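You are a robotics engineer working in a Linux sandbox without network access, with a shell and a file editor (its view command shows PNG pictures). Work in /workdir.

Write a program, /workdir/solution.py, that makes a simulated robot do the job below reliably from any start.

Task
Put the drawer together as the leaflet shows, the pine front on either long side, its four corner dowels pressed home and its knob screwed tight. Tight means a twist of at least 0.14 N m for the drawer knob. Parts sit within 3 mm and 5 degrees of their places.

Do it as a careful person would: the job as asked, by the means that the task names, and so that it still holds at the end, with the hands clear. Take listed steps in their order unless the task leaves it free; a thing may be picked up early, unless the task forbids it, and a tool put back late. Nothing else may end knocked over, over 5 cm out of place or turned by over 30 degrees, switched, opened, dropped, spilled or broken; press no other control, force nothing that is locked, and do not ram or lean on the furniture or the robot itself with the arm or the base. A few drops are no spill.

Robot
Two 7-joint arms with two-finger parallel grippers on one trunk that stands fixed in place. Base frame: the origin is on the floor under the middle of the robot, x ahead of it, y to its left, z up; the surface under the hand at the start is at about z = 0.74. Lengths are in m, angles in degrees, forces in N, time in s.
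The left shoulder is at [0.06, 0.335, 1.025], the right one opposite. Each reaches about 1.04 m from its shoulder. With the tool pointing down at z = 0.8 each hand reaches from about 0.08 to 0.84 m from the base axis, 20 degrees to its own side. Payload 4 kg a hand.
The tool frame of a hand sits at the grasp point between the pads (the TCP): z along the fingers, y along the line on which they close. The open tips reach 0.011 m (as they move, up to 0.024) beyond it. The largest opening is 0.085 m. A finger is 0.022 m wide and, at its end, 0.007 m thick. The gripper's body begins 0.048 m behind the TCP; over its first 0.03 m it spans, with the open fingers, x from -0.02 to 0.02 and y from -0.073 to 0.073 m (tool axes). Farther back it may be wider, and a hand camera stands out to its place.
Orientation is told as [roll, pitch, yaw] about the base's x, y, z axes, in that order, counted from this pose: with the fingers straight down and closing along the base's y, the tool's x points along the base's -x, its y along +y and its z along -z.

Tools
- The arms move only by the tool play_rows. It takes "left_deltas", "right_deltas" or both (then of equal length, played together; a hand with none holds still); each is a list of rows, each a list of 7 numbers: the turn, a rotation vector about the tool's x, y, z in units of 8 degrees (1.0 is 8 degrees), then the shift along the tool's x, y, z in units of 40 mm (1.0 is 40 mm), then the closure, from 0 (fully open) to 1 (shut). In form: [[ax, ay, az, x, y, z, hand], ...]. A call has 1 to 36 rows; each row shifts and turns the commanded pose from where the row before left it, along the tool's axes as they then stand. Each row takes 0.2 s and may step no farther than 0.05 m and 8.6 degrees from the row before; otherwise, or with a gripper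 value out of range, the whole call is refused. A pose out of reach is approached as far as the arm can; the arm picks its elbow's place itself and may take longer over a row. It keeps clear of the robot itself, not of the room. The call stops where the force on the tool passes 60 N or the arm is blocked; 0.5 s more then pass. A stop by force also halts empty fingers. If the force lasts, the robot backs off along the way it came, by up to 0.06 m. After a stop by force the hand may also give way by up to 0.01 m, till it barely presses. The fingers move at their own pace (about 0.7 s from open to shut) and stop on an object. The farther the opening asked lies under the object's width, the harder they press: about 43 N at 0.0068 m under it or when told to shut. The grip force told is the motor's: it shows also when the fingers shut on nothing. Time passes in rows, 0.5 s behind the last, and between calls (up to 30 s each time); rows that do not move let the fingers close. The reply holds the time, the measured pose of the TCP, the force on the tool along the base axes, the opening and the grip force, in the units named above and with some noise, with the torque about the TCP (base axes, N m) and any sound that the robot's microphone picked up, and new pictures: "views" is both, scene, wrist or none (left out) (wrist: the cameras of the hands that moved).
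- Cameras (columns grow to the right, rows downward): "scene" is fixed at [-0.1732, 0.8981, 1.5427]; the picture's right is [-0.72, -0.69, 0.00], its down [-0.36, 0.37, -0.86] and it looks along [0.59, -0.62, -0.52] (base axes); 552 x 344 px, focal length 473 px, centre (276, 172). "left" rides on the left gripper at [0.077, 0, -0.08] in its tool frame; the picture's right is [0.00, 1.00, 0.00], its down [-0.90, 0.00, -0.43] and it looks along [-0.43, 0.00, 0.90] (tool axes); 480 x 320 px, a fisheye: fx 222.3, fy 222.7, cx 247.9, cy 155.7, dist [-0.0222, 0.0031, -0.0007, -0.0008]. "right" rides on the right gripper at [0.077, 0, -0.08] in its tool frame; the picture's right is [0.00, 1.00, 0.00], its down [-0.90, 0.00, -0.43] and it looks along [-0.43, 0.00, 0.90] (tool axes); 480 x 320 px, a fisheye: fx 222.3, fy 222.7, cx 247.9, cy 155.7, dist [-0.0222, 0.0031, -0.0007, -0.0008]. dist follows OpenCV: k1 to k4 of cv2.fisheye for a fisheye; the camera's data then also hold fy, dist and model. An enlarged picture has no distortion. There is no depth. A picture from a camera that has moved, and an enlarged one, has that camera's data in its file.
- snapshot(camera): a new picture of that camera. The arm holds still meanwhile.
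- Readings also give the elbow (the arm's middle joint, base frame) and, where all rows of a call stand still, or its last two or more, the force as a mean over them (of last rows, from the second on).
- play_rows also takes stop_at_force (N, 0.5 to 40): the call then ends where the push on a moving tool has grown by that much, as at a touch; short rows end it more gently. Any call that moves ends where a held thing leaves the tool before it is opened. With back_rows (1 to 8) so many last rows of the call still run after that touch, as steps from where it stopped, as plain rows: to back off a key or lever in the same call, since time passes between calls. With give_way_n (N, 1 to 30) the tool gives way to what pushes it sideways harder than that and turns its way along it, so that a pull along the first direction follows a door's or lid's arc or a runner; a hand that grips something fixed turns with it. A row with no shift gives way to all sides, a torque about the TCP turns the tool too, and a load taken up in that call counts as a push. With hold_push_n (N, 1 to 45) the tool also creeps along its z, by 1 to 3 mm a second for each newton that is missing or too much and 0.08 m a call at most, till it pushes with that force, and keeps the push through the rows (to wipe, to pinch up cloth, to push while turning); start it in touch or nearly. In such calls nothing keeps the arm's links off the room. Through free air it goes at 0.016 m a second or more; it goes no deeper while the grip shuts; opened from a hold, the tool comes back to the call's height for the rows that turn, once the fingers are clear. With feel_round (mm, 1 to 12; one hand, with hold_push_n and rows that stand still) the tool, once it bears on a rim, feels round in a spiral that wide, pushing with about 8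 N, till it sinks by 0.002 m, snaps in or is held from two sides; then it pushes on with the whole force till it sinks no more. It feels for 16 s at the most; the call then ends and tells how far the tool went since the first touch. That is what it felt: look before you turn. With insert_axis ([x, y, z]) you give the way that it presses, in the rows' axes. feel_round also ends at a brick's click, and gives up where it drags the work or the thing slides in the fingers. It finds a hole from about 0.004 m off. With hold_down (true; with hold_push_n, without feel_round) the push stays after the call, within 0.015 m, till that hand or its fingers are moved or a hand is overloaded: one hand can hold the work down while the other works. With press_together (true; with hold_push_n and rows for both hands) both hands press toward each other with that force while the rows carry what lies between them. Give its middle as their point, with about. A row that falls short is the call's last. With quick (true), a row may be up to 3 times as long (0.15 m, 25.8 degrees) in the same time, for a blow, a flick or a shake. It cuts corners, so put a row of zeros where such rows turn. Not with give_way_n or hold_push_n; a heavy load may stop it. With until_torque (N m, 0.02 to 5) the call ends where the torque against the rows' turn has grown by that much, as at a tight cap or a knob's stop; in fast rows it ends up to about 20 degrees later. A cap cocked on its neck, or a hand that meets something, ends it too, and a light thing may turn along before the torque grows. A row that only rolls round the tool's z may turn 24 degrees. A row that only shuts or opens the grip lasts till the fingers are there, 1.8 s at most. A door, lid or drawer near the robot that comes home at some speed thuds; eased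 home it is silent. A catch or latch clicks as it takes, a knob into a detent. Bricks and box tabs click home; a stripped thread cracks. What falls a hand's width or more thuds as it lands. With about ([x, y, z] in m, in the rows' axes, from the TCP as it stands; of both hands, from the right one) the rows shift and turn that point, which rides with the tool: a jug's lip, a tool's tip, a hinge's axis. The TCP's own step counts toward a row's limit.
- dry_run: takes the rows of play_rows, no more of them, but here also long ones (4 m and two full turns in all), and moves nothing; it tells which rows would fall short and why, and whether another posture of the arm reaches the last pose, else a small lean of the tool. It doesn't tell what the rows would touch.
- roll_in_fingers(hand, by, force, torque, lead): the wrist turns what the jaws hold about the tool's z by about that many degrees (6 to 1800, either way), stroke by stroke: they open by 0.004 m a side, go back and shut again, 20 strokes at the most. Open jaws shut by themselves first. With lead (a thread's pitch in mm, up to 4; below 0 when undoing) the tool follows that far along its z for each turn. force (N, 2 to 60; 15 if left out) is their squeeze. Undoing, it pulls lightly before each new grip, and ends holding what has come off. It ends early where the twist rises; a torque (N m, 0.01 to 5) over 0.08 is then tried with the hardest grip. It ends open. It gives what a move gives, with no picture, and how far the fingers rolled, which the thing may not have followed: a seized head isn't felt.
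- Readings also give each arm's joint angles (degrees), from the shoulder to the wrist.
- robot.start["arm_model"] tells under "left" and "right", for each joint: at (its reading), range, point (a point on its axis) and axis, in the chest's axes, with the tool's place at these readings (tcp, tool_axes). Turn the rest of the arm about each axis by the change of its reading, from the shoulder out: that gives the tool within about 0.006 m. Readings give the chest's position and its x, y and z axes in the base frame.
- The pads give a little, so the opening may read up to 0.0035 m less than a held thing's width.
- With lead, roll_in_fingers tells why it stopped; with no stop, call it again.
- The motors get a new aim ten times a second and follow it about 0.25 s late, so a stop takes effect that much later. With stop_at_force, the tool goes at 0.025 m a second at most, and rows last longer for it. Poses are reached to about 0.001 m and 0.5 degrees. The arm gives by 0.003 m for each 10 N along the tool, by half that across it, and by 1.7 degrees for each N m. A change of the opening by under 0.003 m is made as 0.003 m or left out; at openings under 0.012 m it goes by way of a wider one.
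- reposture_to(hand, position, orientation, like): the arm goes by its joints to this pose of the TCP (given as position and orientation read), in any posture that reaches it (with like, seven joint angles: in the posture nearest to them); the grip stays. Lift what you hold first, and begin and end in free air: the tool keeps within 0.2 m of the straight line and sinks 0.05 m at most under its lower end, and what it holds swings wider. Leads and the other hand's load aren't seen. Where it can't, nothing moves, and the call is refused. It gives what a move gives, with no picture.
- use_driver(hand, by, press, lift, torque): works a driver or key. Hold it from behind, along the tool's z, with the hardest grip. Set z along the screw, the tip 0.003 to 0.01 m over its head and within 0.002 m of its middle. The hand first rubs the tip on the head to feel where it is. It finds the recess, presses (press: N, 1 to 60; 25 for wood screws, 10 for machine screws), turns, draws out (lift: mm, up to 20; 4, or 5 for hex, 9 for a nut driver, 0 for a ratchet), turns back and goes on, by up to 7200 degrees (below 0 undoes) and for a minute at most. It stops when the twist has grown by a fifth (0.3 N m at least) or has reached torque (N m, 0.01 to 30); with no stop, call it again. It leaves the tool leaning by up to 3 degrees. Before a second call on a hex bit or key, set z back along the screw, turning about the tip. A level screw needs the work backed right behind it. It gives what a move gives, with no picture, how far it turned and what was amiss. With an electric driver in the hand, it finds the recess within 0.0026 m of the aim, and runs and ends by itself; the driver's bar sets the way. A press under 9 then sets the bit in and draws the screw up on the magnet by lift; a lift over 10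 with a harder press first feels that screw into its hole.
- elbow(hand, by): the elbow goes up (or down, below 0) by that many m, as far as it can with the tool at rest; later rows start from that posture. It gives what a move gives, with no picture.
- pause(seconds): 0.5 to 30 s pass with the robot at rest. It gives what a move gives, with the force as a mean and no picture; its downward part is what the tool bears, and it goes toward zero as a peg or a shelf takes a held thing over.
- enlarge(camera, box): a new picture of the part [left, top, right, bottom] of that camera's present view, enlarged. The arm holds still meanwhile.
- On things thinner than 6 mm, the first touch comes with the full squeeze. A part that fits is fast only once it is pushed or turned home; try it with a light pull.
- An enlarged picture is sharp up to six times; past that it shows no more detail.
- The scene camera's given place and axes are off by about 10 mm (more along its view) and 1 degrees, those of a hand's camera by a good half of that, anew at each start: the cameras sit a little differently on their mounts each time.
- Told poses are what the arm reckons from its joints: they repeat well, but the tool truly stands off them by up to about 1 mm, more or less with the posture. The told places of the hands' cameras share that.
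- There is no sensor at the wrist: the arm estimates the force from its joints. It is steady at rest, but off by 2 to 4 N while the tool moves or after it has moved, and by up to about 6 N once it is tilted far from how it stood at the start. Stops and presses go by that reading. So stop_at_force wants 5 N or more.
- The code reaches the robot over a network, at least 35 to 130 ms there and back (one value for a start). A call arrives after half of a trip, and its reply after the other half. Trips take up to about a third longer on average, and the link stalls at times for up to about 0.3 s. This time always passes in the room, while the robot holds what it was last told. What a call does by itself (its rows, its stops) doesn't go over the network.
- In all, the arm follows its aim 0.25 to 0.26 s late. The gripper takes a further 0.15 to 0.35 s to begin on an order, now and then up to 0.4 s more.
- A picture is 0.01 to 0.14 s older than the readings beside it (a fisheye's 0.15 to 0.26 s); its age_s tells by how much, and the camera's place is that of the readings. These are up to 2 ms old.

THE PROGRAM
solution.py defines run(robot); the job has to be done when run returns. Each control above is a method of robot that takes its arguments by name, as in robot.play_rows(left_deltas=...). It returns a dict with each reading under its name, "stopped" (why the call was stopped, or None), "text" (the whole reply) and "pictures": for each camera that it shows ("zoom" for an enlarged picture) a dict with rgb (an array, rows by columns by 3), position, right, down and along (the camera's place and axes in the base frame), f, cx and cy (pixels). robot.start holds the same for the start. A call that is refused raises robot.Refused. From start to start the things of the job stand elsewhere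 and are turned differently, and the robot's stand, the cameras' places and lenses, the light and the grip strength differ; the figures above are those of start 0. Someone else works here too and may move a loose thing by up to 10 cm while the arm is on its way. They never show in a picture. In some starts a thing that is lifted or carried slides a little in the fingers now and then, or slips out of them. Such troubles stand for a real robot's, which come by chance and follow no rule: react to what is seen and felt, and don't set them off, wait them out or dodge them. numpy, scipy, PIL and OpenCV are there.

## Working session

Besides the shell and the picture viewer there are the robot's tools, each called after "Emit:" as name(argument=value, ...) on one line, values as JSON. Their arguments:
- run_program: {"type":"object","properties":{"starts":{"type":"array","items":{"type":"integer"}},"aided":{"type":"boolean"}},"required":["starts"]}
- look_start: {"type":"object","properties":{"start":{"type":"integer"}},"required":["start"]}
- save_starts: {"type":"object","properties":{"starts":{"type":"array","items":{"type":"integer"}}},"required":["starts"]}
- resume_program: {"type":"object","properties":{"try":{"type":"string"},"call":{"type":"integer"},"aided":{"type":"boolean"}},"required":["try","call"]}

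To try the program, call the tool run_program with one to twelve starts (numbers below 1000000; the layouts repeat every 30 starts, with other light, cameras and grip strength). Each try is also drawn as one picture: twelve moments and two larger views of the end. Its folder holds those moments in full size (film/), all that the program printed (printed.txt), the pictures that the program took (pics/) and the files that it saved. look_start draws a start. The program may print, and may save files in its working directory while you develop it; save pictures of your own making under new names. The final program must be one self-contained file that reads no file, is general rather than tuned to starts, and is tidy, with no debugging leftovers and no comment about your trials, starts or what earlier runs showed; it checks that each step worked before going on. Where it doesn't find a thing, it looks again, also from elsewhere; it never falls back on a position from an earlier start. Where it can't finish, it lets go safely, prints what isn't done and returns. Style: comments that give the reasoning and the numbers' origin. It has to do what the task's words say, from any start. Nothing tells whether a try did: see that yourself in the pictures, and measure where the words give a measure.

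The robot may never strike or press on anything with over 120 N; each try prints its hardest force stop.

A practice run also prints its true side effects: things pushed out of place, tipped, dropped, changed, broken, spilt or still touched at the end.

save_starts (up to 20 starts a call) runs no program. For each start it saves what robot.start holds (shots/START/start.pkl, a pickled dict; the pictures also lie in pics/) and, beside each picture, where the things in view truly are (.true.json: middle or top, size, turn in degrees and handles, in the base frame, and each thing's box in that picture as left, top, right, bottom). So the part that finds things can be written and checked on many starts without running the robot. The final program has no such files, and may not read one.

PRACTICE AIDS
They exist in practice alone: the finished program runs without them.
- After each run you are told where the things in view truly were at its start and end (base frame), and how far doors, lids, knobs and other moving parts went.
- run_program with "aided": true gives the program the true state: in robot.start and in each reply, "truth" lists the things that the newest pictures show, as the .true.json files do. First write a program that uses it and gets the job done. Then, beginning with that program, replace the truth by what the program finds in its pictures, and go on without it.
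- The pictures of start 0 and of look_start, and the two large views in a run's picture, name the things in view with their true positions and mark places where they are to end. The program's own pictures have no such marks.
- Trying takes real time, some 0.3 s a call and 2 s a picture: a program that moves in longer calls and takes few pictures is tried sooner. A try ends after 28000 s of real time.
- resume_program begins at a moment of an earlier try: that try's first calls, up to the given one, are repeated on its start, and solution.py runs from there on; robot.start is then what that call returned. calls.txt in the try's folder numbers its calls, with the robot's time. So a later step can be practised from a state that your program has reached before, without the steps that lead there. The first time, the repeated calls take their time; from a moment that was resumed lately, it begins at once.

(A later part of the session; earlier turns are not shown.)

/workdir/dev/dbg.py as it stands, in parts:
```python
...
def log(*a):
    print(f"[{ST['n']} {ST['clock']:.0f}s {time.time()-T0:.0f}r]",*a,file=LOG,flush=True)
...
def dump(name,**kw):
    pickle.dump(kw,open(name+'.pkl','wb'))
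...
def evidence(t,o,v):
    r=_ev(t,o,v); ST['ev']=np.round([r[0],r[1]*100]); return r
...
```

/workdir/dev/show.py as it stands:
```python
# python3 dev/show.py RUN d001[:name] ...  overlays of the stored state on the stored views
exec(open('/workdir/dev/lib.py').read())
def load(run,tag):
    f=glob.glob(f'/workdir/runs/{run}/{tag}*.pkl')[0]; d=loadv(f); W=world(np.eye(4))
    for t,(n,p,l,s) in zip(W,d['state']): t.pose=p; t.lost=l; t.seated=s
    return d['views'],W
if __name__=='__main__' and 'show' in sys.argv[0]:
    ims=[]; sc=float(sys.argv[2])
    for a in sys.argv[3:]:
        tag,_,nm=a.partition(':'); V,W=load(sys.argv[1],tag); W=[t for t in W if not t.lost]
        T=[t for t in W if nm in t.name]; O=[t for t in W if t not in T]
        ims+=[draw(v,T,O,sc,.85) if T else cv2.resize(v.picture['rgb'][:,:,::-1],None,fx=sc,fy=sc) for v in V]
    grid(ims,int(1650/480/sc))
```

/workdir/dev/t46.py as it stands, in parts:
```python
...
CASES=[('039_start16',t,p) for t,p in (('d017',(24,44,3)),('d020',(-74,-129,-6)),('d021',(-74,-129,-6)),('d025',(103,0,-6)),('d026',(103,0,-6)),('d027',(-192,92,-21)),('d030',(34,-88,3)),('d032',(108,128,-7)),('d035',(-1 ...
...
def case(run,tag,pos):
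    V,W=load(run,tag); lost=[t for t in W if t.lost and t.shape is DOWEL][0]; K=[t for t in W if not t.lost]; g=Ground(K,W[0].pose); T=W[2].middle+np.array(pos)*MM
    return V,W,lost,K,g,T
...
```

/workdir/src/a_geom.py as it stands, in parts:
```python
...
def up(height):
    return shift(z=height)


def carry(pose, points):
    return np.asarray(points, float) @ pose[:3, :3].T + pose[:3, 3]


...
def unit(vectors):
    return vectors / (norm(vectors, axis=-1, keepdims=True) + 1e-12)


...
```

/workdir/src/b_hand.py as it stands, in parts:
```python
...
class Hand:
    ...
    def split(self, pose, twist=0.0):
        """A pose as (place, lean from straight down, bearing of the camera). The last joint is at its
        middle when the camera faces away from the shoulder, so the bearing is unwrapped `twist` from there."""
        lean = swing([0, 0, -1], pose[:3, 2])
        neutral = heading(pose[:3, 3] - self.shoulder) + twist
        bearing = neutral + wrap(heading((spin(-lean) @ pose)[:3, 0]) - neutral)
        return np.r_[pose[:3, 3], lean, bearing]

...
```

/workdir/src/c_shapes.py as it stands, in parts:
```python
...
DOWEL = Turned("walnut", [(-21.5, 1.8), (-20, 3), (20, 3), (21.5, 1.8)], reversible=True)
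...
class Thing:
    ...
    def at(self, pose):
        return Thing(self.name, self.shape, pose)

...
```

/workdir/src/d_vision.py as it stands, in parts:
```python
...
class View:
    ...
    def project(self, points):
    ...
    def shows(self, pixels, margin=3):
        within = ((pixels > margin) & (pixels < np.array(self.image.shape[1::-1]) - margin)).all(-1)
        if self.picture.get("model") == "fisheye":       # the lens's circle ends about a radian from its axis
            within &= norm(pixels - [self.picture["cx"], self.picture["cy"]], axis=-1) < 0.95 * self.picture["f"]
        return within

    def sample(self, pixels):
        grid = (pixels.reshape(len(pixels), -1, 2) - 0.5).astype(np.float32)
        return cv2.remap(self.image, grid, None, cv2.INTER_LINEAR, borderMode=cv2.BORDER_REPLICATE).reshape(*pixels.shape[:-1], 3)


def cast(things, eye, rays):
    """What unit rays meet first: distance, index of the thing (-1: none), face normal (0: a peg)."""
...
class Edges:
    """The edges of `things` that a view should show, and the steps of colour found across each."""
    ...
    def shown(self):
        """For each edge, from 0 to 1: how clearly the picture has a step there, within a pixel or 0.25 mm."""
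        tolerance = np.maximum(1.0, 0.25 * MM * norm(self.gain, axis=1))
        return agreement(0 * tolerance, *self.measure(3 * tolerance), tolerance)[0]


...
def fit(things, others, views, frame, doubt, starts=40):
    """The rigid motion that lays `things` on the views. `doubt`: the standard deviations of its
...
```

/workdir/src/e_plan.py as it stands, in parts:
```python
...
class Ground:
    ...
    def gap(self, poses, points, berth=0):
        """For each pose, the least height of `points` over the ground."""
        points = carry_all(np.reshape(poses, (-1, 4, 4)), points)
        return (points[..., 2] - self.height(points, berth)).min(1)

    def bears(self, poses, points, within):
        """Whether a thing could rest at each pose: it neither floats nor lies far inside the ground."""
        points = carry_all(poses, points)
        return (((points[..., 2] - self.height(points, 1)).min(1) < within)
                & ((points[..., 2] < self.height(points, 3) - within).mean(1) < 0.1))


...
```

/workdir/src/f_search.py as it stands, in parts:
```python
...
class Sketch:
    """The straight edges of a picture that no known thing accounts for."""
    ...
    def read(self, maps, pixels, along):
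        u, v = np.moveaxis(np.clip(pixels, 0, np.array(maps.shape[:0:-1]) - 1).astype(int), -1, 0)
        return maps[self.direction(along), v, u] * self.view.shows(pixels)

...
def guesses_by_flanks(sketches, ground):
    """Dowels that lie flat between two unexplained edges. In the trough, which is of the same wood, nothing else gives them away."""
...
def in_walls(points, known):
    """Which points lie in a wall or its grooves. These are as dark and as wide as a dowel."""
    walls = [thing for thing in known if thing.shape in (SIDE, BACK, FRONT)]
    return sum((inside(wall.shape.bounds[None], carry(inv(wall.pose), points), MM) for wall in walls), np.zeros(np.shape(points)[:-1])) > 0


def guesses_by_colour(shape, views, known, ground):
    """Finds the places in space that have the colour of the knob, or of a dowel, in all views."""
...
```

```bash
cd /workdir && cat > dev/t48.py <<'EOF'
exec(open('/workdir/dev/t46.py').read().split("if 't46'")[0])
import os
R=[]
for run,tag,pos in CASES[int(sys.argv[1])::2]:
    V,W,lost,K,g,T=case(run,tag,pos); S=[Sketch(v,K) for v in V]
    for P in guesses_by_colour(DOWEL,V,K,g)+guesses_by_flanks(S,g):
        P=fit([lost.at(P)],K,V,P,[3,3,3,10,10,.01],20)@P; e,s=evidence([lost.at(P)],K,V)
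        if s>.48 and e>12 and g.bears(P[None],DOWEL.points,.004)[0] and not in_walls(P[:3,3],K): R.append((run,tag,pos,P,norm(P[:3,3]-T)))
pickle.dump(R,open(f'/tmp/cand{sys.argv[1]}.pkl','wb'))
EOF
(python3 dev/t48.py 0 & python3 dev/t48.py 1; wait); cat > dev/t49.py <<'EOF'
exec(open('/workdir/dev/t46.py').read().split("if 't46'")[0])
R=sorted(pickle.load(open('/tmp/cand0.pkl','rb'))+pickle.load(open('/tmp/cand1.pkl','rb')),key=lambda r:(r[4]>.008,r[0],r[1])); seen=set()
for run,tag,pos,P,err in R:
    if (run,tag,err>.008) in seen and err<.008 or .008<err<.03: continue
    seen.add((run,tag,err>.008))
    V,W,lost,K,g,T=case(run,tag,pos); E=[Edges(v,[lost.at(P)],K) for v in V]
    z=np.concatenate([carry(inv(P),e.points)[:,2] for e in E]); w=np.concatenate([e.weight for e in E]); s=np.concatenate([e.shown() for e in E])
    ends=[round(float(s[m]@w[m]/(w[m].sum()+1e-9)),2) for m in (z<-.0195,z>.0195)]
    cols=[]
    for v in V:
        pts=carry(P,np.linspace([0,0,-.016],[0,0,.016],9)); px=v.project(pts); ok=v.shows(px)&(cast(K+v.hands,v.eye,unit(pts-v.eye))[0]>norm(pts-v.eye,axis=1)-.002)
        if ok.sum()>4: cols.append(np.log(v.sample(px[ok][:,None])[:,0]+12).mean(0)-np.log(np.median(v.image,(0,1))+12)*0)
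    c=np.mean(cols,0) if cols else np.zeros(3)
    print('T' if err<.008 else 'F',run[-2:],tag,((P[:3,3]-W[2].middle)*1e3).round(),round(s@w/w.sum(),2),'sh',round(np.mean([evidence([lost.at(P@up(z))],K,V)[1] for z in(-.03,.03)]),2),'ends',ends,'gap',round(g.gap(P,DOWEL.points)[0]*1e3,1),'b',round(c.mean(),2),'red',round(c[0]-c[1],2),round(c[1]-c[2],2))
EOF
python3 dev/t49.py
```

```text
T 25 d024 [128. 120.  -5.] 0.54 sh 0.23 ends [0.66, 0.63] gap 0.3 b 4.04 red 0.42 0.39
T 16 d017 [25. 43.  3.] 0.97 sh 0.37 ends [0.97, 0.98] gap -0.3 b 4.27 red 0.42 0.33
T 16 d020 [ -77. -129.   -5.] 0.65 sh 0.39 ends [0.63, 0.44] gap 1.1 b 3.63 red 0.27 0.21
T 16 d021 [ -77. -130.   -4.] 0.66 sh 0.36 ends [0.49, 0.25] gap 0.0 b 3.63 red 0.3 0.23
T 16 d025 [103.  -2.  -6.] 0.67 sh 0.25 ends [0.0, 0.53] gap -0.6 b 4.2 red 0.42 0.32
T 16 d026 [100.  -1.  -6.] 0.64 sh 0.24 ends [0.0, 0.0] gap -2.6 b 3.91 red 0.25 0.17
T 16 d027 [-191.   92.  -22.] 0.83 sh 0.31 ends [0.92, 0.89] gap -0.8 b 4.37 red 0.42 0.3
T 16 d030 [ 34. -88.   3.] 0.92 sh 0.5 ends [0.0, 0.92] gap 0.2 b 4.03 red 0.37 0.3
T 16 d032 [109. 128.  -6.] 0.69 sh 0.25 ends [0.74, 0.7] gap 0.2 b 4.24 red 0.41 0.32
T 16 d035 [-147.   66.  -21.] 0.91 sh 0.37 ends [0.0, 0.0] gap 0.2 b 4.13 red 0.39 0.29
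T 62 d020 [110.  -4.  -6.] 0.7 sh 0.41 ends [0.72, 0.36] gap -3.4 b 4.32 red 0.55 0.45
T 62 d021 [110.  -4.  -2.] 0.64 sh 0.41 ends [0.0, 0.0] gap -0.3 b 4.46 red 0.52 0.4
T 62 d031 [110.  -4.  -2.] 0.62 sh 0.43 ends [0.0, 0.0] gap -1.6 b 4.44 red 0.52 0.4
T 62 d034 [111.  -8.  -2.] 0.61 sh 0.39 ends [0.0, 0.0] gap -1.0 b 4.47 red 0.5 0.39
T 62 d088 [111.  -9.  -1.] 0.66 sh 0.35 ends [0.0, 0.0] gap 1.5 b 4.32 red 0.52 0.39
T 66 d020 [91. 30. -5.] 0.63 sh 0.29 ends [0.04, 0.82] gap 0.2 b 4.75 red 0.42 0.37
T 66 d022 [88. 38. -6.] 0.58 sh 0.33 ends [0.56, 0.0] gap -0.0 b 4.61 red 0.46 0.4
T 66 d023 [88. 38. -6.] 0.65 sh 0.41 ends [0.0, 0.0] gap -1.0 b 4.67 red 0.44 0.38
T 66 d025 [81. 45. -5.] 0.58 sh 0.44 ends [0.85, 0.0] gap -56.0 b 4.11 red 0.31 0.25
T 66 d026 [83. 41. -6.] 0.66 sh 0.37 ends [0.0, 0.0] gap -55.6 b 4.72 red 0.44 0.39
T 66 d028 [90. 44. -5.] 0.59 sh 0.36 ends [0.09, 0.01] gap 0.0 b 4.07 red 0.33 0.28
T 66 d030 [95. 60. -6.] 0.62 sh 0.33 ends [0.39, 0.58] gap -0.8 b 4.54 red 0.43 0.37
T 66 d031 [94. 61. -6.] 0.58 sh 0.29 ends [0.0, 0.0] gap 0.3 b 4.57 red 0.44 0.37
T 66 d038 [113. 189.  12.] 0.89 sh 0.4 ends [0.0, 0.0] gap -0.3 b 4.48 red 0.42 0.34
F 25 d024 [  0. 215.  26.] 0.5 sh 0.39 ends [0.6, 0.42] gap -2.0 b 3.27 red 0.32 0.22
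F 25 d024 [160. -53.  -4.] 0.66 sh 0.62 ends [0.38, 0.37] gap -16.1 b 3.67 red 0.39 0.32
F 25 d024 [234.  49. -22.] 0.76 sh 0.62 ends [0.07, 0.28] gap -1.4 b 3.94 red -0.08 -0.01
F 16 d017 [56. -2.  2.] 0.8 sh 0.53 ends [0.37, 0.4] gap -49.3 b 3.59 red 0.36 0.57
F 16 d017 [57. 17.  2.] 0.74 sh 0.66 ends [0.16, 0.4] gap -49.2 b 3.76 red 0.34 0.52
F 16 d017 [ 56. -53.   2.] 0.67 sh 0.52 ends [0.45, 0.17] gap -49.3 b 3.61 red 0.37 0.59
F 16 d020 [-78. -19.  13.] 0.54 sh 0.54 ends [0.49, 0.36] gap -16.5 b 3.39 red 0.24 0.27
F 16 d021 [-80. -40.  -5.] 0.52 sh 0.46 ends [0.0, 0.0] gap -0.5 b 3.07 red 0.26 0.2
F 16 d025 [33. 92. 34.] 0.64 sh 0.55 ends [0.63, 0.36] gap -33.8 b 3.62 red 0.4 0.49
F 16 d026 [250.  21.  -5.] 0.55 sh 0.54 ends [0.0, 0.02] gap -10.6 b 4.51 red 0.03 0.05
F 16 d026 [249. -19.  -5.] 0.53 sh 0.52 ends [0.0, 0.0] gap -8.4 b 4.44 red 0.03 0.05
F 16 d026 [249. -48.  -5.] 0.53 sh 0.51 ends [0.0, 0.0] gap -7.5 b 4.44 red 0.03 0.05
F 16 d026 [251.  76.  -5.] 0.56 sh 0.55 ends [0.0, 0.0] gap -12.7 b 4.55 red 0.04 0.06
F 16 d026 [250.  47.  -5.] 0.56 sh 0.56 ends [0.0, 0.01] gap -12.5 b 4.53 red 0.04 0.06
F 16 d030 [57. 52.  3.] 0.84 sh 0.75 ends [0.65, 0.51] gap -48.8 b 3.86 red 0.32 0.48
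F 16 d030 [ -18. -308.   -5.] 0.63 sh 0.34 ends [0.91, 0.33] gap 0.7 b 3.77 red 0.24 0.19
F 16 d030 [  96. -304.   -8.] 0.5 sh 0.37 ends [0.31, 0.11] gap -4.0 b 4.27 red 0.23 0.16
F 16 d030 [ 189. -113.   -5.] 0.74 sh 0.49 ends [0.71, 0.15] gap -16.8 b 4.0 red 0.41 0.32
F 16 d032 [-53. 115.  60.] 0.52 sh 0.43 ends [0.78, 0.27] gap -4.0 b 4.61 red 0.25 0.38
F 16 d035 [-79. -20.  -6.] 0.62 sh 0.55 ends [0.25, 0.0] gap -34.6 b 2.99 red 0.35 0.24
F 16 d035 [-79.  54.  -7.] 0.63 sh 0.51 ends [0.05, 0.05] gap -6.2 b 3.12 red 0.29 0.24
F 16 d035 [-79. -44.  -6.] 0.64 sh 0.45 ends [0.89, 0.08] gap -4.8 b 2.93 red 0.35 0.18
F 62 d020 [  12. -145.    7.] 0.49 sh 0.39 ends [0.33, 0.34] gap -48.5 b 3.39 red 0.37 0.26
F 62 d020 [-52. -34.  16.] 0.5 sh 0.36 ends [0.02, 0.04] gap 12.7 b 4.63 red 0.54 0.7
F 62 d020 [239.  41. -17.] 0.72 sh 0.72 ends [0.01, 0.23] gap 3.3 b 5.06 red 0.21 0.19
F 62 d020 [239. -14. -18.] 0.72 sh 0.71 ends [0.02, 0.04] gap 3.1 b 5.09 red 0.2 0.19
F 62 d020 [239.  69. -17.] 0.74 sh 0.73 ends [0.01, 0.24] gap 3.3 b 5.07 red 0.21 0.19
F 62 d020 [239.   7. -18.] 0.72 sh 0.71 ends [0.02, 0.02] gap 2.9 b 5.08 red 0.21 0.19
F 62 d020 [238. -54. -18.] 0.71 sh 0.72 ends [0.03, 0.04] gap 3.1 b 5.09 red 0.2 0.18
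F 62 d021 [-56. -53.  13.] 0.66 sh 0.47 ends [0.84, 0.0] gap -40.3 b 4.75 red 0.52 0.68
F 62 d021 [-52. -61.  19.] 0.51 sh 0.42 ends [0.36, 0.76] gap -42.1 b 4.66 red 0.52 0.67
F 62 d021 [-56. -21.  13.] 0.51 sh 0.37 ends [0.0, 0.0] gap -37.3 b 4.81 red 0.49 0.66
F 62 d021 [ 239. -139.  -18.] 0.74 sh 0.6 ends [0.0, 0.0] gap 2.5 b 5.09 red 0.18 0.17
F 62 d021 [119.  39.  -3.] 0.68 sh 0.49 ends [0.0, 0.0] gap -14.1 b 4.46 red 0.43 0.29
F 62 d021 [240. 154. -18.] 0.72 sh 0.72 ends [0.0, 0.11] gap 2.9 b 5.12 red 0.19 0.17
F 62 d021 [240. 132. -18.] 0.73 sh 0.72 ends [0.0, 0.0] gap 2.9 b 5.13 red 0.19 0.17
F 62 d024 [-79.  41.  -4.] 0.59 sh 0.52 ends [0.0, 0.0] gap 1.6 b 3.45 red 0.41 0.25
F 62 d024 [-79. -40.  -5.] 0.5 sh 0.47 ends [0.0, 0.0] gap 0.7 b 3.57 red 0.4 0.25
F 62 d024 [-79.  48.  -4.] 0.52 sh 0.45 ends [0.0, 0.0] gap -6.4 b 3.4 red 0.41 0.25
F 62 d024 [-79.  21.  -4.] 0.58 sh 0.51 ends [0.0, 0.0] gap -34.0 b 3.52 red 0.4 0.25
F 62 d024 [-79.  29.  -3.] 0.54 sh 0.42 ends [0.0, 0.0] gap -0.4 b 3.5 red 0.4 0.25
F 62 d024 [-79.   7.  -5.] 0.5 sh 0.39 ends [0.0, 0.0] gap -35.8 b 3.57 red 0.4 0.24
F 62 d024 [-79.  51.  -5.] 0.53 sh 0.42 ends [0.0, 0.0] gap -6.2 b 3.42 red 0.41 0.23
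F 62 d024 [-79.  24.  -4.] 0.58 sh 0.53 ends [0.0, 0.0] gap -33.8 b 3.51 red 0.4 0.24
F 62 d024 [-79. -38.  -5.] 0.5 sh 0.48 ends [0.0, 0.0] gap 1.2 b 3.56 red 0.41 0.24
F 62 d024 [-378.   14.  -22.] 0.53 sh 0.48 ends [0.0, 0.96] gap -1.4 b 4.0 red 0.19 0.18
F 62 d027 [-79.  40.  -4.] 0.65 sh 0.57 ends [0.0, 0.0] gap 1.4 b 3.51 red 0.41 0.25
F 62 d027 [-79. -41.  -6.] 0.51 sh 0.47 ends [0.0, 0.0] gap -1.5 b 3.6 red 0.4 0.24
F 62 d027 [-79.  17.  -4.] 0.64 sh 0.54 ends [0.0, 0.0] gap -33.8 b 3.58 red 0.4 0.24
F 62 d027 [-79. -19.  -5.] 0.56 sh 0.49 ends [0.0, 0.0] gap -33.1 b 3.63 red 0.39 0.25
F 62 d027 [-110. -248.  -20.] 0.49 sh 0.42 ends [0.0, 0.0] gap -15.2 b 4.52 red 0.02 0.01
F 62 d027 [-79.  37.  -4.] 0.65 sh 0.55 ends [0.0, 0.0] gap 1.7 b 3.52 red 0.41 0.25
F 62 d027 [-79.  57.  -5.] 0.56 sh 0.52 ends [0.0, 0.0] gap -5.1 b 3.48 red 0.39 0.24
F 62 d027 [-79. -33.  -5.] 0.53 sh 0.5 ends [0.0, 0.0] gap -0.7 b 3.61 red 0.39 0.24
F 62 d027 [-79.  12.  -4.] 0.63 sh 0.48 ends [0.0, 0.0] gap -32.7 b 3.6 red 0.39 0.24
F 62 d031 [-57. -54.  10.] 0.64 sh 0.52 ends [0.0, 0.93] gap -41.4 b 4.74 red 0.52 0.67
F 62 d031 [-55. -43.  13.] 0.53 sh 0.44 ends [0.07, 0.69] gap -44.9 b 4.77 red 0.51 0.67
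F 62 d031 [-55. -14.  15.] 0.52 sh 0.47 ends [0.01, 0.0] gap -37.4 b 4.85 red 0.47 0.63
F 62 d031 [257.  89.  56.] 0.57 sh 0.44 ends [0.67, 0.51] gap -12.4 b 4.4 red 0.4 0.27
F 62 d031 [119.  27.  -4.] 0.71 sh 0.47 ends [0.0, 0.0] gap -15.7 b 4.41 red 0.43 0.29
F 62 d031 [ 238. -139.  -18.] 0.73 sh 0.61 ends [0.0, 0.0] gap 2.9 b 5.1 red 0.18 0.17
F 62 d031 [240. 154. -18.] 0.72 sh 0.73 ends [0.11, 0.18] gap 2.9 b 5.11 red 0.19 0.17
F 62 d031 [240. 116. -18.] 0.73 sh 0.72 ends [0.0, 0.13] gap 3.1 b 5.12 red 0.19 0.17
F 62 d034 [-55. -23.  16.] 0.51 sh 0.39 ends [0.0, 0.0] gap -34.3 b 4.84 red 0.47 0.65
F 62 d034 [-52. -64.  20.] 0.51 sh 0.38 ends [0.7, 0.31] gap -43.8 b 4.68 red 0.49 0.65
F 62 d034 [-67. 127.  46.] 0.48 sh 0.37 ends [0.34, 0.23] gap 6.8 b 4.23 red 0.32 0.23
F 62 d034 [118.  45.  -2.] 0.65 sh 0.5 ends [0.0, 0.0] gap -13.5 b 4.51 red 0.41 0.28
F 62 d034 [ 238. -147.  -18.] 0.71 sh 0.52 ends [0.0, 0.0] gap 2.8 b 5.1 red 0.16 0.17
F 62 d034 [240. 118. -18.] 0.74 sh 0.72 ends [0.0, 0.0] gap 2.7 b 5.16 red 0.17 0.17
F 62 d034 [ 239. -120.  -18.] 0.72 sh 0.71 ends [0.0, 0.0] gap 2.8 b 5.1 red 0.16 0.17
F 62 d034 [240.  92. -18.] 0.73 sh 0.71 ends [0.0, 0.0] gap 2.6 b 5.14 red 0.17 0.17
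F 62 d036 [  82. -166.   -6.] 0.53 sh 0.44 ends [0.0, 0.0] gap -45.8 b 3.6 red 0.39 0.26
F 62 d036 [ 239. -137.  -18.] 0.74 sh 0.62 ends [0.0, 0.0] gap 2.6 b 5.08 red 0.18 0.17
F 62 d036 [120. -38.  -4.] 0.69 sh 0.44 ends [0.0, 0.47] gap -14.6 b 4.32 red 0.4 0.27
F 62 d036 [ 238. -156.  -18.] 0.67 sh 0.44 ends [0.0, 0.0] gap 2.9 b 5.08 red 0.18 0.17
F 62 d036 [ 239. -108.  -18.] 0.72 sh 0.71 ends [0.0, 0.01] gap 2.6 b 5.06 red 0.18 0.18
F 62 d036 [239. -47. -18.] 0.72 sh 0.72 ends [0.0, 0.13] gap 2.7 b 5.07 red 0.19 0.18
F 62 d036 [239. -71. -18.] 0.71 sh 0.71 ends [0.02, 0.04] gap 2.6 b 5.06 red 0.19 0.18
F 62 d041 [-79.  41.  -6.] 0.51 sh 0.46 ends [0.0, 0.0] gap 0.4 b 3.51 red 0.38 0.23
F 62 d041 [-79.  17.  -6.] 0.55 sh 0.47 ends [0.0, 0.0] gap -35.4 b 3.57 red 0.38 0.22
F 62 d041 [-79.  29.  -6.] 0.52 sh 0.47 ends [0.0, 0.0] gap 0.2 b 3.54 red 0.38 0.23
F 62 d041 [-79.   7.  -6.] 0.52 sh 0.5 ends [0.0, 0.0] gap -36.0 b 3.58 red 0.38 0.23
F 62 d041 [-108. -214.  -20.] 0.54 sh 0.57 ends [0.0, 0.0] gap -15.6 b 4.3 red 0.03 0.02
F 62 d050 [-79.  42.  -6.] 0.51 sh 0.47 ends [0.0, 0.0] gap -0.0 b 3.49 red 0.38 0.23
F 62 d050 [-79.  22.  -6.] 0.5 sh 0.47 ends [0.0, 0.0] gap -36.2 b 3.54 red 0.38 0.22
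F 62 d050 [-79.  39.  -6.] 0.52 sh 0.48 ends [0.0, 0.0] gap -0.4 b 3.51 red 0.38 0.23
F 62 d052 [-73.  72.  48.] 0.53 sh 0.5 ends [0.21, 0.16] gap -3.6 b 4.33 red 0.4 0.46
F 62 d052 [-377.  148.  -21.] 0.53 sh 0.49 ends [0.0, 0.0] gap -0.4 b 4.09 red 0.1 0.13
F 62 d052 [-377.  174.  -21.] 0.55 sh 0.47 ends [0.0, 0.0] gap 0.1 b 3.99 red 0.1 0.13
F 62 d052 [-377.  238.  -21.] 0.53 sh 0.47 ends [0.0, 0.0] gap -0.6 b 4.44 red 0.12 0.18
F 62 d052 [-377.  198.  -22.] 0.48 sh 0.49 ends [0.0, 0.0] gap -0.9 b 4.18 red 0.11 0.16
F 62 d052 [-377.  127.  -21.] 0.53 sh 0.45 ends [0.0, 0.0] gap -1.3 b 4.31 red 0.1 0.14
F 62 d062 [241. 208. -18.] 0.72 sh 0.59 ends [0.0, 0.0] gap 3.2 b 5.11 red 0.15 0.17
F 62 d062 [240. 168. -18.] 0.71 sh 0.69 ends [0.0, 0.0] gap 2.9 b 5.13 red 0.15 0.16
F 62 d062 [240. 147. -18.] 0.71 sh 0.72 ends [0.0, 0.0] gap 3.0 b 5.14 red 0.15 0.16
F 62 d062 [241. 229. -18.] 0.64 sh 0.42 ends [0.0, 0.0] gap 3.1 b 5.08 red 0.14 0.16
F 62 d062 [240. 124. -18.] 0.72 sh 0.71 ends [0.0, 0.0] gap 2.8 b 5.15 red 0.15 0.16
F 62 d062 [240.  76. -18.] 0.71 sh 0.72 ends [0.07, 0.0] gap 2.4 b 5.14 red 0.15 0.16
F 62 d088 [-56. -46.  11.] 0.49 sh 0.37 ends [0.01, 0.95] gap -40.0 b 4.78 red 0.5 0.66
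F 62 d088 [  10. -121.   53.] 0.61 sh 0.57 ends [0.35, 0.34] gap 1.9 b 4.43 red 0.33 0.29
F 62 d088 [119.  52.  -4.] 0.65 sh 0.62 ends [0.0, 0.14] gap -14.2 b 4.45 red 0.44 0.3
F 62 d088 [ 59. -83.  53.] 0.57 sh 0.57 ends [0.42, 0.24] gap 1.9 b 4.62 red 0.4 0.47
F 62 d088 [119.  73.  -4.] 0.54 sh 0.65 ends [0.0, 0.13] gap -14.5 b 4.46 red 0.45 0.32
F 66 d020 [251.   1.  -6.] 0.54 sh 0.53 ends [0.11, 0.27] gap -10.5 b 5.11 red 0.06 0.1
F 66 d020 [248. 141. -16.] 0.75 sh 0.74 ends [0.14, 0.22] gap -16.2 b 5.12 red 0.07 0.11
F 66 d022 [247.  -3.  -5.] 0.52 sh 0.49 ends [0.28, 0.2] gap -3.9 b 4.63 red 0.04 0.08
F 66 d023 [248.  -9.  -8.] 0.48 sh 0.46 ends [0.0, 0.0] gap -5.6 b 4.5 red -0.04 0.0
F 66 d025 [249. 162.  46.] 0.5 sh 0.41 ends [0.61, 0.6] gap 4.1 b 4.69 red 0.44 0.24
F 66 d025 [251.   6.  -6.] 0.56 sh 0.57 ends [0.28, 0.1] gap -15.3 b 5.06 red 0.09 0.12
F 66 d025 [248. 154. -17.] 0.8 sh 0.8 ends [0.01, 0.25] gap -14.0 b 5.07 red 0.09 0.13
F 66 d026 [248. 167. -18.] 0.72 sh 0.68 ends [0.0, 0.02] gap -13.3 b 5.16 red 0.08 0.12
F 66 d028 [248. 142. -16.] 0.79 sh 0.79 ends [0.02, 0.15] gap -17.2 b 5.08 red 0.09 0.13
F 66 d028 [246. 169. -17.] 0.79 sh 0.79 ends [0.02, 0.23] gap -10.6 b 5.07 red 0.09 0.13
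F 66 d030 [247. 171. -18.] 0.75 sh 0.75 ends [0.02, 0.19] gap -14.9 b 5.06 red 0.09 0.13
F 66 d030 [249. 145. -17.] 0.76 sh 0.74 ends [0.01, 0.01] gap -16.7 b 5.08 red 0.09 0.13
F 66 d030 [244. 204. -17.] 0.76 sh 0.56 ends [0.01, 0.31] gap -7.3 b 5.04 red 0.09 0.13
F 66 d031 [-55. -66.  13.] 0.5 sh 0.48 ends [0.2, 0.29] gap -44.1 b 4.61 red 0.45 0.67
F 66 d031 [248. 156. -18.] 0.74 sh 0.7 ends [0.0, 0.0] gap -18.8 b 5.09 red 0.08 0.12
F 66 d038 [247. 171. -18.] 0.82 sh 0.82 ends [0.01, 0.01] gap -16.2 b 5.1 red 0.09 0.13
F 66 d038 [244. 204. -18.] 0.82 sh 0.62 ends [0.03, 0.07] gap -7.1 b 5.08 red 0.09 0.13
F 66 d038 [244. 145. -21.] 0.55 sh 0.54 ends [0.29, 0.18] gap -10.4 b 4.34 red -0.07 -0.03
```

```bash
cd /workdir && for f in runs/039_start16 runs/038_start25 runs/043_start66 runs/043_start62 runs/041_start45; do grep -E "confirm dowel" $f/log.txt | sed -E 's/.*confirm dowel . +(LOST)? *\[[^]]*\] +/\1/; s/d[0-9]+_confirm//' | tr -d '\n'; echo; done; awk -F'[[ ]' '$2>=265 && $2<=400' runs/043_start66/log.txt | grep -E "SHOVE|stop|pick|grasp|confirm d" | cut -c1-200
```

```text
[12. 78.] [19. 74.] LOST[37. 51.] [42. 63.] [11. 87.] [21. 61.] [18. 81.] [10. 77.] [18. 87.] [19. 60.] [21. 61.] [12. 80.] [10. 79.] [17. 84.] LOST[43. 44.] [17. 78.] 
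[11. 88.] [11. 87.] [12. 85.] [43. 59.] [43. 58.] [43. 58.] [43. 57.] [43. 58.] [43. 57.] [43. 62.] [43. 61.] [43. 58.] 
[10. 79.] [12. 88.] [17. 85.] LOST[37. 51.] [17. 71.] [ 9. 79.] [17. 70.] [10. 74.] 
[11. 89.] [ 9. 87.] LOST[15. 12.] [ 9. 83.] LOST[31. 44.] [11. 86.] LOST[43. 25.] LOST[10. 47.] LOST[11. 48.] 
[12. 79.] [12. 87.] [12. 86.] [ 9. 80.] 
[265 544s 428r]  SHOVE dowel 2 [90.6 30.  -5.4] d021_shove
[294 619s 486r]  SHOVE dowel 2 [86.6 36.4 -6. ] d024_shove
[321 697s 545r]  SHOVE dowel 2 [82.6 40.1 -5.7] d027_shove
[340 744s 588r]  SHOVE dowel 2 [93.4 43.3 -5.2] d029_shove
[370 823s 655r]  pick cost 6.0 w6 [7.] grip [-22.3   0.  -14.7] x[-26   0 -97] z[ 97   0 -26] | left [720.8  71.4 781.9] lean[  0.5 -16.1] b2
[372 831s 659r]   confirm dowel 2  [ 0.6  0.   1.   0.  -0.  -0.4] [17. 85.] 
[376 838s 664r]   grasp 20.0 [ 0.6  0.1 -2.9]
[385 854s 676r]   confirm dowel 2 LOST [ 0.  0.  0. -0. -0. -0.] [37. 51.] 
[387 860s 685r]  pick cost 13.2 w6 [7.] grip [-23.7   0.  -14.4] x[-26   0 -97] z[ 97   0 -26] | left [723.5  74.3 781.3] lean[-0.2 -9.4] b1
[389 867s 689r]   confirm dowel 2  [-0.7 -0.2  0.2  0.1 -0.2  1.4] [17. 71.] 
[394 874s 694r]   grasp 6.0 [ 0.8  0.6 -1.8]
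```

```bash
cd /workdir && wc src/*.py dev/dbg.py && cat src/a_geom.py src/b_hand.py
```

```text
    72    218   1880 src/a_geom.py
   162   1047   8244 src/b_hand.py
   181   1257   9176 src/c_shapes.py
   183   1361  10932 src/d_vision.py
   342   2814  20572 src/e_plan.py
   249   1898  15194 src/f_search.py
   366   2782  22328 src/g_scene.py
   474   2985  25735 src/h_job.py
    90    356   6050 dev/dbg.py
  2119  14718 120111 total
import itertools
from collections import namedtuple
from copy import copy
from functools import cached_property, lru_cache

import cv2
import numpy as np
from numpy.linalg import inv, norm
from scipy.ndimage import gaussian_filter1d
from scipy.optimize import least_squares
from scipy.spatial.transform import Rotation

MM = 0.001


# ---------------------------------------------------------------- poses (4 x 4 matrices, metres)

def shift(x=0.0, y=0.0, z=0.0):
    pose = np.eye(4)
    pose[:3, 3] = x, y, z
    return pose


def spin(vector):
    """The turn by a rotation vector in degrees."""
    pose = np.eye(4)
    pose[:3, :3] = Rotation.from_rotvec(np.radians(vector)).as_matrix()
    return pose


def turn(axis, degrees):
    return spin(np.eye(3)["xyz".index(axis)] * degrees)


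def spin_of(pose):
    return np.degrees(Rotation.from_matrix(pose[:3, :3]).as_rotvec())


def up(height):
    return shift(z=height)


def carry(pose, points):
    return np.asarray(points, float) @ pose[:3, :3].T + pose[:3, 3]


def about(point, pose):
    """The motion `pose`, done about `point` instead of the origin."""
    return shift(*point) @ pose @ shift(*-np.asarray(point))


def unit(vectors):
    return vectors / (norm(vectors, axis=-1, keepdims=True) + 1e-12)


def swing(a, b):
    """Rotation vector (degrees) of the shortest turn from direction a to direction b."""
    axis = np.cross(a, b)
    return axis / (norm(axis) + 1e-12) * np.degrees(np.arctan2(norm(axis), np.dot(a, b)))


def heading(vector):
    return np.degrees(np.arctan2(vector[1], vector[0]))


def wrap(degrees, period=360):
    return (degrees + period / 2) % period - period / 2


def aiming(point, bearing, tilt=0.0):
    """Tool at `point`, fingers down, its camera toward `bearing`; `tilt` raises the camera."""
    return shift(*point) @ turn("z", bearing) @ turn("x", 180) @ turn("y", tilt)


# ---------------------------------------------------------------- the arms

OPENING = 0.085     # largest opening of the jaws
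UPPER_ARM, FOREARM, WRIST = 0.421, 0.314, 0.31     # shoulder - elbow - wrist - TCP, from the arm model
CAMERA = shift(0.077, 0, -0.08) @ turn("y", -25.5) @ turn("z", 90)      # its axes: right, down, along
SHORT_OF = "out of reach"       # a reply's words for a row that fell short, which ends the call
JOINT_ENDS = np.array([175, 126, 175, 145, 175, 117, 175])


class Hand:
    """One arm. `aim` mirrors the pose that the robot was last told, since rows are relative."""

    def __init__(self, robot, readings, name):
        self.robot, self.readings, self.name = robot, readings, name
        self.side = 1 if name == "left" else -1
        self.shoulder = np.array([0.06, 0.335 * self.side, 1.025])
        self.mount = np.eye(4)      # the camera's true place on the hand, from its nominal one
        self.bias = np.zeros(3)     # what makes the two arms' reckonings agree
        self.failures = []          # tool poses that did not work
        self.aim = self.pose
        self.closure = 0.0
        self.heard = ""
        self.dropped = False        # the robot has told that the held thing left the tool

    def call(self, control, **arguments):
        reply = getattr(self.robot, control)(**arguments)
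        self.readings.update(reply)
        self.heard += " ".join(line for line in reply["text"].splitlines() if "heard" in line)
        self.dropped |= "left the tool" in (reply.get("stopped") or "")
        return reply

    @property
    def pose(self):
        angles = Rotation.from_euler("xyz", self.readings[self.name + "_orientation"], degrees=True)
        return shift(*self.bias + self.readings[self.name + "_position"]) @ spin(np.degrees(angles.as_rotvec())) @ turn("y", 180)

    @property
    def width(self):
        return self.readings[self.name + "_width"]

    @property
    def holds(self):
        return self.width > 2 * MM and not self.dropped

    @property
    def force(self):
        return np.array(self.readings[self.name + "_wrist_force"])

    @property
    def moment(self):
        return np.array(self.readings[self.name + "_moment"])

    @property
    def joints(self):
        return np.array(self.readings[self.name + "_joint angles"])

    @property
    def wound(self):
        """Whether a joint is near its end, or soon will be: the wrist bent backward, with the forearm turned over."""
        joints = self.joints
        return (abs(joints) > JOINT_ENDS - 8).any() or (joints[5] < -10 and abs(joints[4]) > 105)

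    def limbs(self, poses):
        """The elbow and the wrist for tool poses, with the elbow as high as it goes."""
        wrist = poses[..., :3, 3] - WRIST * poses[..., :3, 2]
        arm, length = unit(wrist - self.shoulder), norm(wrist - self.shoulder, axis=-1, keepdims=True)
        along = (UPPER_ARM ** 2 - FOREARM ** 2 + length ** 2) / (2 * length)
        lift = unit(np.array([0, 0, 1]) - arm * arm[..., 2:]) * np.sqrt(np.maximum(UPPER_ARM ** 2 - along ** 2, 0))
        return self.shoulder + arm * along + lift, wrist

    def raise_elbow(self):
        """The arm lets its elbow drift sideways; the plans count on its being up."""
        if self.limbs(self.aim)[0][2] - self.readings[self.name + "_elbow"][2] > 0.035:
            self.call("elbow", hand=self.name, by=0.4)
            self.aim = self.pose

    def miss(self, goal):
        """How far the tool stands from `goal`: shift (m) and turn (degrees), base axes."""
        pose = self.pose
        return pose[:3, 3] - goal[:3, 3], spin_of(pose @ inv(goal))

    def shunned(self, poses):
        """A cost for poses like those that failed, so that the next attempt is a different one."""
        return sum(3 * np.exp(-(((poses - failure) * [4, 4, 4, 60]) ** 2).sum((-1, -2))) for failure in self.failures)

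    def rows(self, goals, step, degrees):
        """Rows through `goals`, and the aim after each. The robot rounds a row to 0.1 mm, so
        the same is done here and the remainder goes into the next row."""
        rows, aims = [], [self.aim]
        for start, goal in zip([self.aim, *goals], goals):
            way, twist = goal[:3, 3] - start[:3, 3], spin_of(inv(start) @ goal)
            count = int(max(1, np.ceil(max(norm(way) / step, norm(twist) / degrees) - 0.02)))
            for part in np.arange(1, count + 1) / count:
                delta = inv(aims[-1]) @ shift(*way * part) @ start @ spin(twist * part)
                move, rotate = np.round(delta[:3, 3], 4), np.round(spin_of(delta), 2)
                rows.append([*map(float, rotate / 8), *map(float, move / 0.04), self.closure])
                aims.append(aims[-1] @ shift(*move) @ spin(rotate))
        return rows, aims

    def go(self, *goals, step=0.04, degrees=8, rest=0, width=None, **options):
        """Moves through `goals`, then stands for `rest` rows. Returns why it was stopped, or None."""
        if width is not None:
            self.closure = float(np.clip(1 - width / OPENING, 0, 1))
        rows, aims = self.rows([*goals, *[goals[-1]] * rest], step, degrees)
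        for first in range(0, len(rows), 36):
            reply = self.call("play_rows", **{self.name + "_deltas": rows[first:first + 36]}, **options)
            stopped = reply["stopped"] or next((line for line in reply["text"].splitlines() if SHORT_OF in line), None)
            if stopped:
                self.aim = self.pose
                return stopped
        self.aim = aims[-1]
        return None

    def jaws(self, width):
        return self.go(self.aim, width=width)

    def settle(self, goal, within=0.4 * MM, tries=3):
        """Goes to `goal` in free air and works off what joint friction leaves (up to 1 mm)."""
        stopped = self.go(goal, rest=2)
        for _ in range(tries):
            off, twisted = self.miss(goal)
            if stopped or (abs(off).max() < within and abs(twisted).max() < 0.25):
                break
            self.aim = self.aim @ inv(goal) @ self.pose
            stopped = self.go(goal, rest=2)
        return stopped

    def withdraw(self, height):
        """Goes straight up out of a contact, and takes the aim from where the tool then rests."""
        stopped = self.go(up(height) @ self.aim, step=0.02, rest=2)
        self.aim = self.pose
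        return stopped

    def reposture(self, goal):
        """Goes to `goal` by the joints, into the posture with the elbow up and the wrist not flipped."""
        angles = Rotation.from_matrix((goal @ turn("y", 180))[:3, :3]).as_euler("xyz", degrees=True)
        outward = heading(goal[:3, 3] - self.shoulder)
        like = [-self.side * outward, 20, 0, 95, 0, 65, -self.side * (self.split(goal)[6] - outward)]
        self.call("reposture_to", hand=self.name, position=(goal[:3, 3] - self.bias).tolist(), orientation=angles.tolist(), like=like)
        self.aim = self.pose

    def split(self, pose, twist=0.0):
        """A pose as (place, lean from straight down, bearing of the camera). The last joint is at its
        middle when the camera faces away from the shoulder, so the bearing is unwrapped `twist` from there."""
        lean = swing([0, 0, -1], pose[:3, 2])
        neutral = heading(pose[:3, 3] - self.shoulder) + twist
        bearing = neutral + wrap(heading((spin(-lean) @ pose)[:3, 0]) - neutral)
        return np.r_[pose[:3, 3], lean, bearing]

    def route(self, start, goal):
        """Poses from `start` to `goal` that turn the wrist the way round that its last joint allows."""
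        a, b = self.split(start, np.clip(-self.side * self.joints[6], -25, 25)), self.split(goal)
        count = int(np.ceil(max(norm(b[:3] - a[:3]) / 0.04, (norm(b[3:6] - a[3:6]) + abs(b[6] - a[6])) / 8, 1)))
        steps = [a + (b - a) * part for part in np.arange(1, count + 1) / count]
        return [shift(*s[:3]) @ spin(s[3:6]) @ aiming([0, 0, 0], s[6]) for s in steps]

    def travel(self, goal, height=0.0, **options):
        """Rises to `height`, crosses over and comes down on `goal`."""
        start, end = (up(max(0.0, height - pose[2, 3])) @ pose for pose in (self.aim, goal))
        return self.go(start, *self.route(start, end), goal, **options)
```

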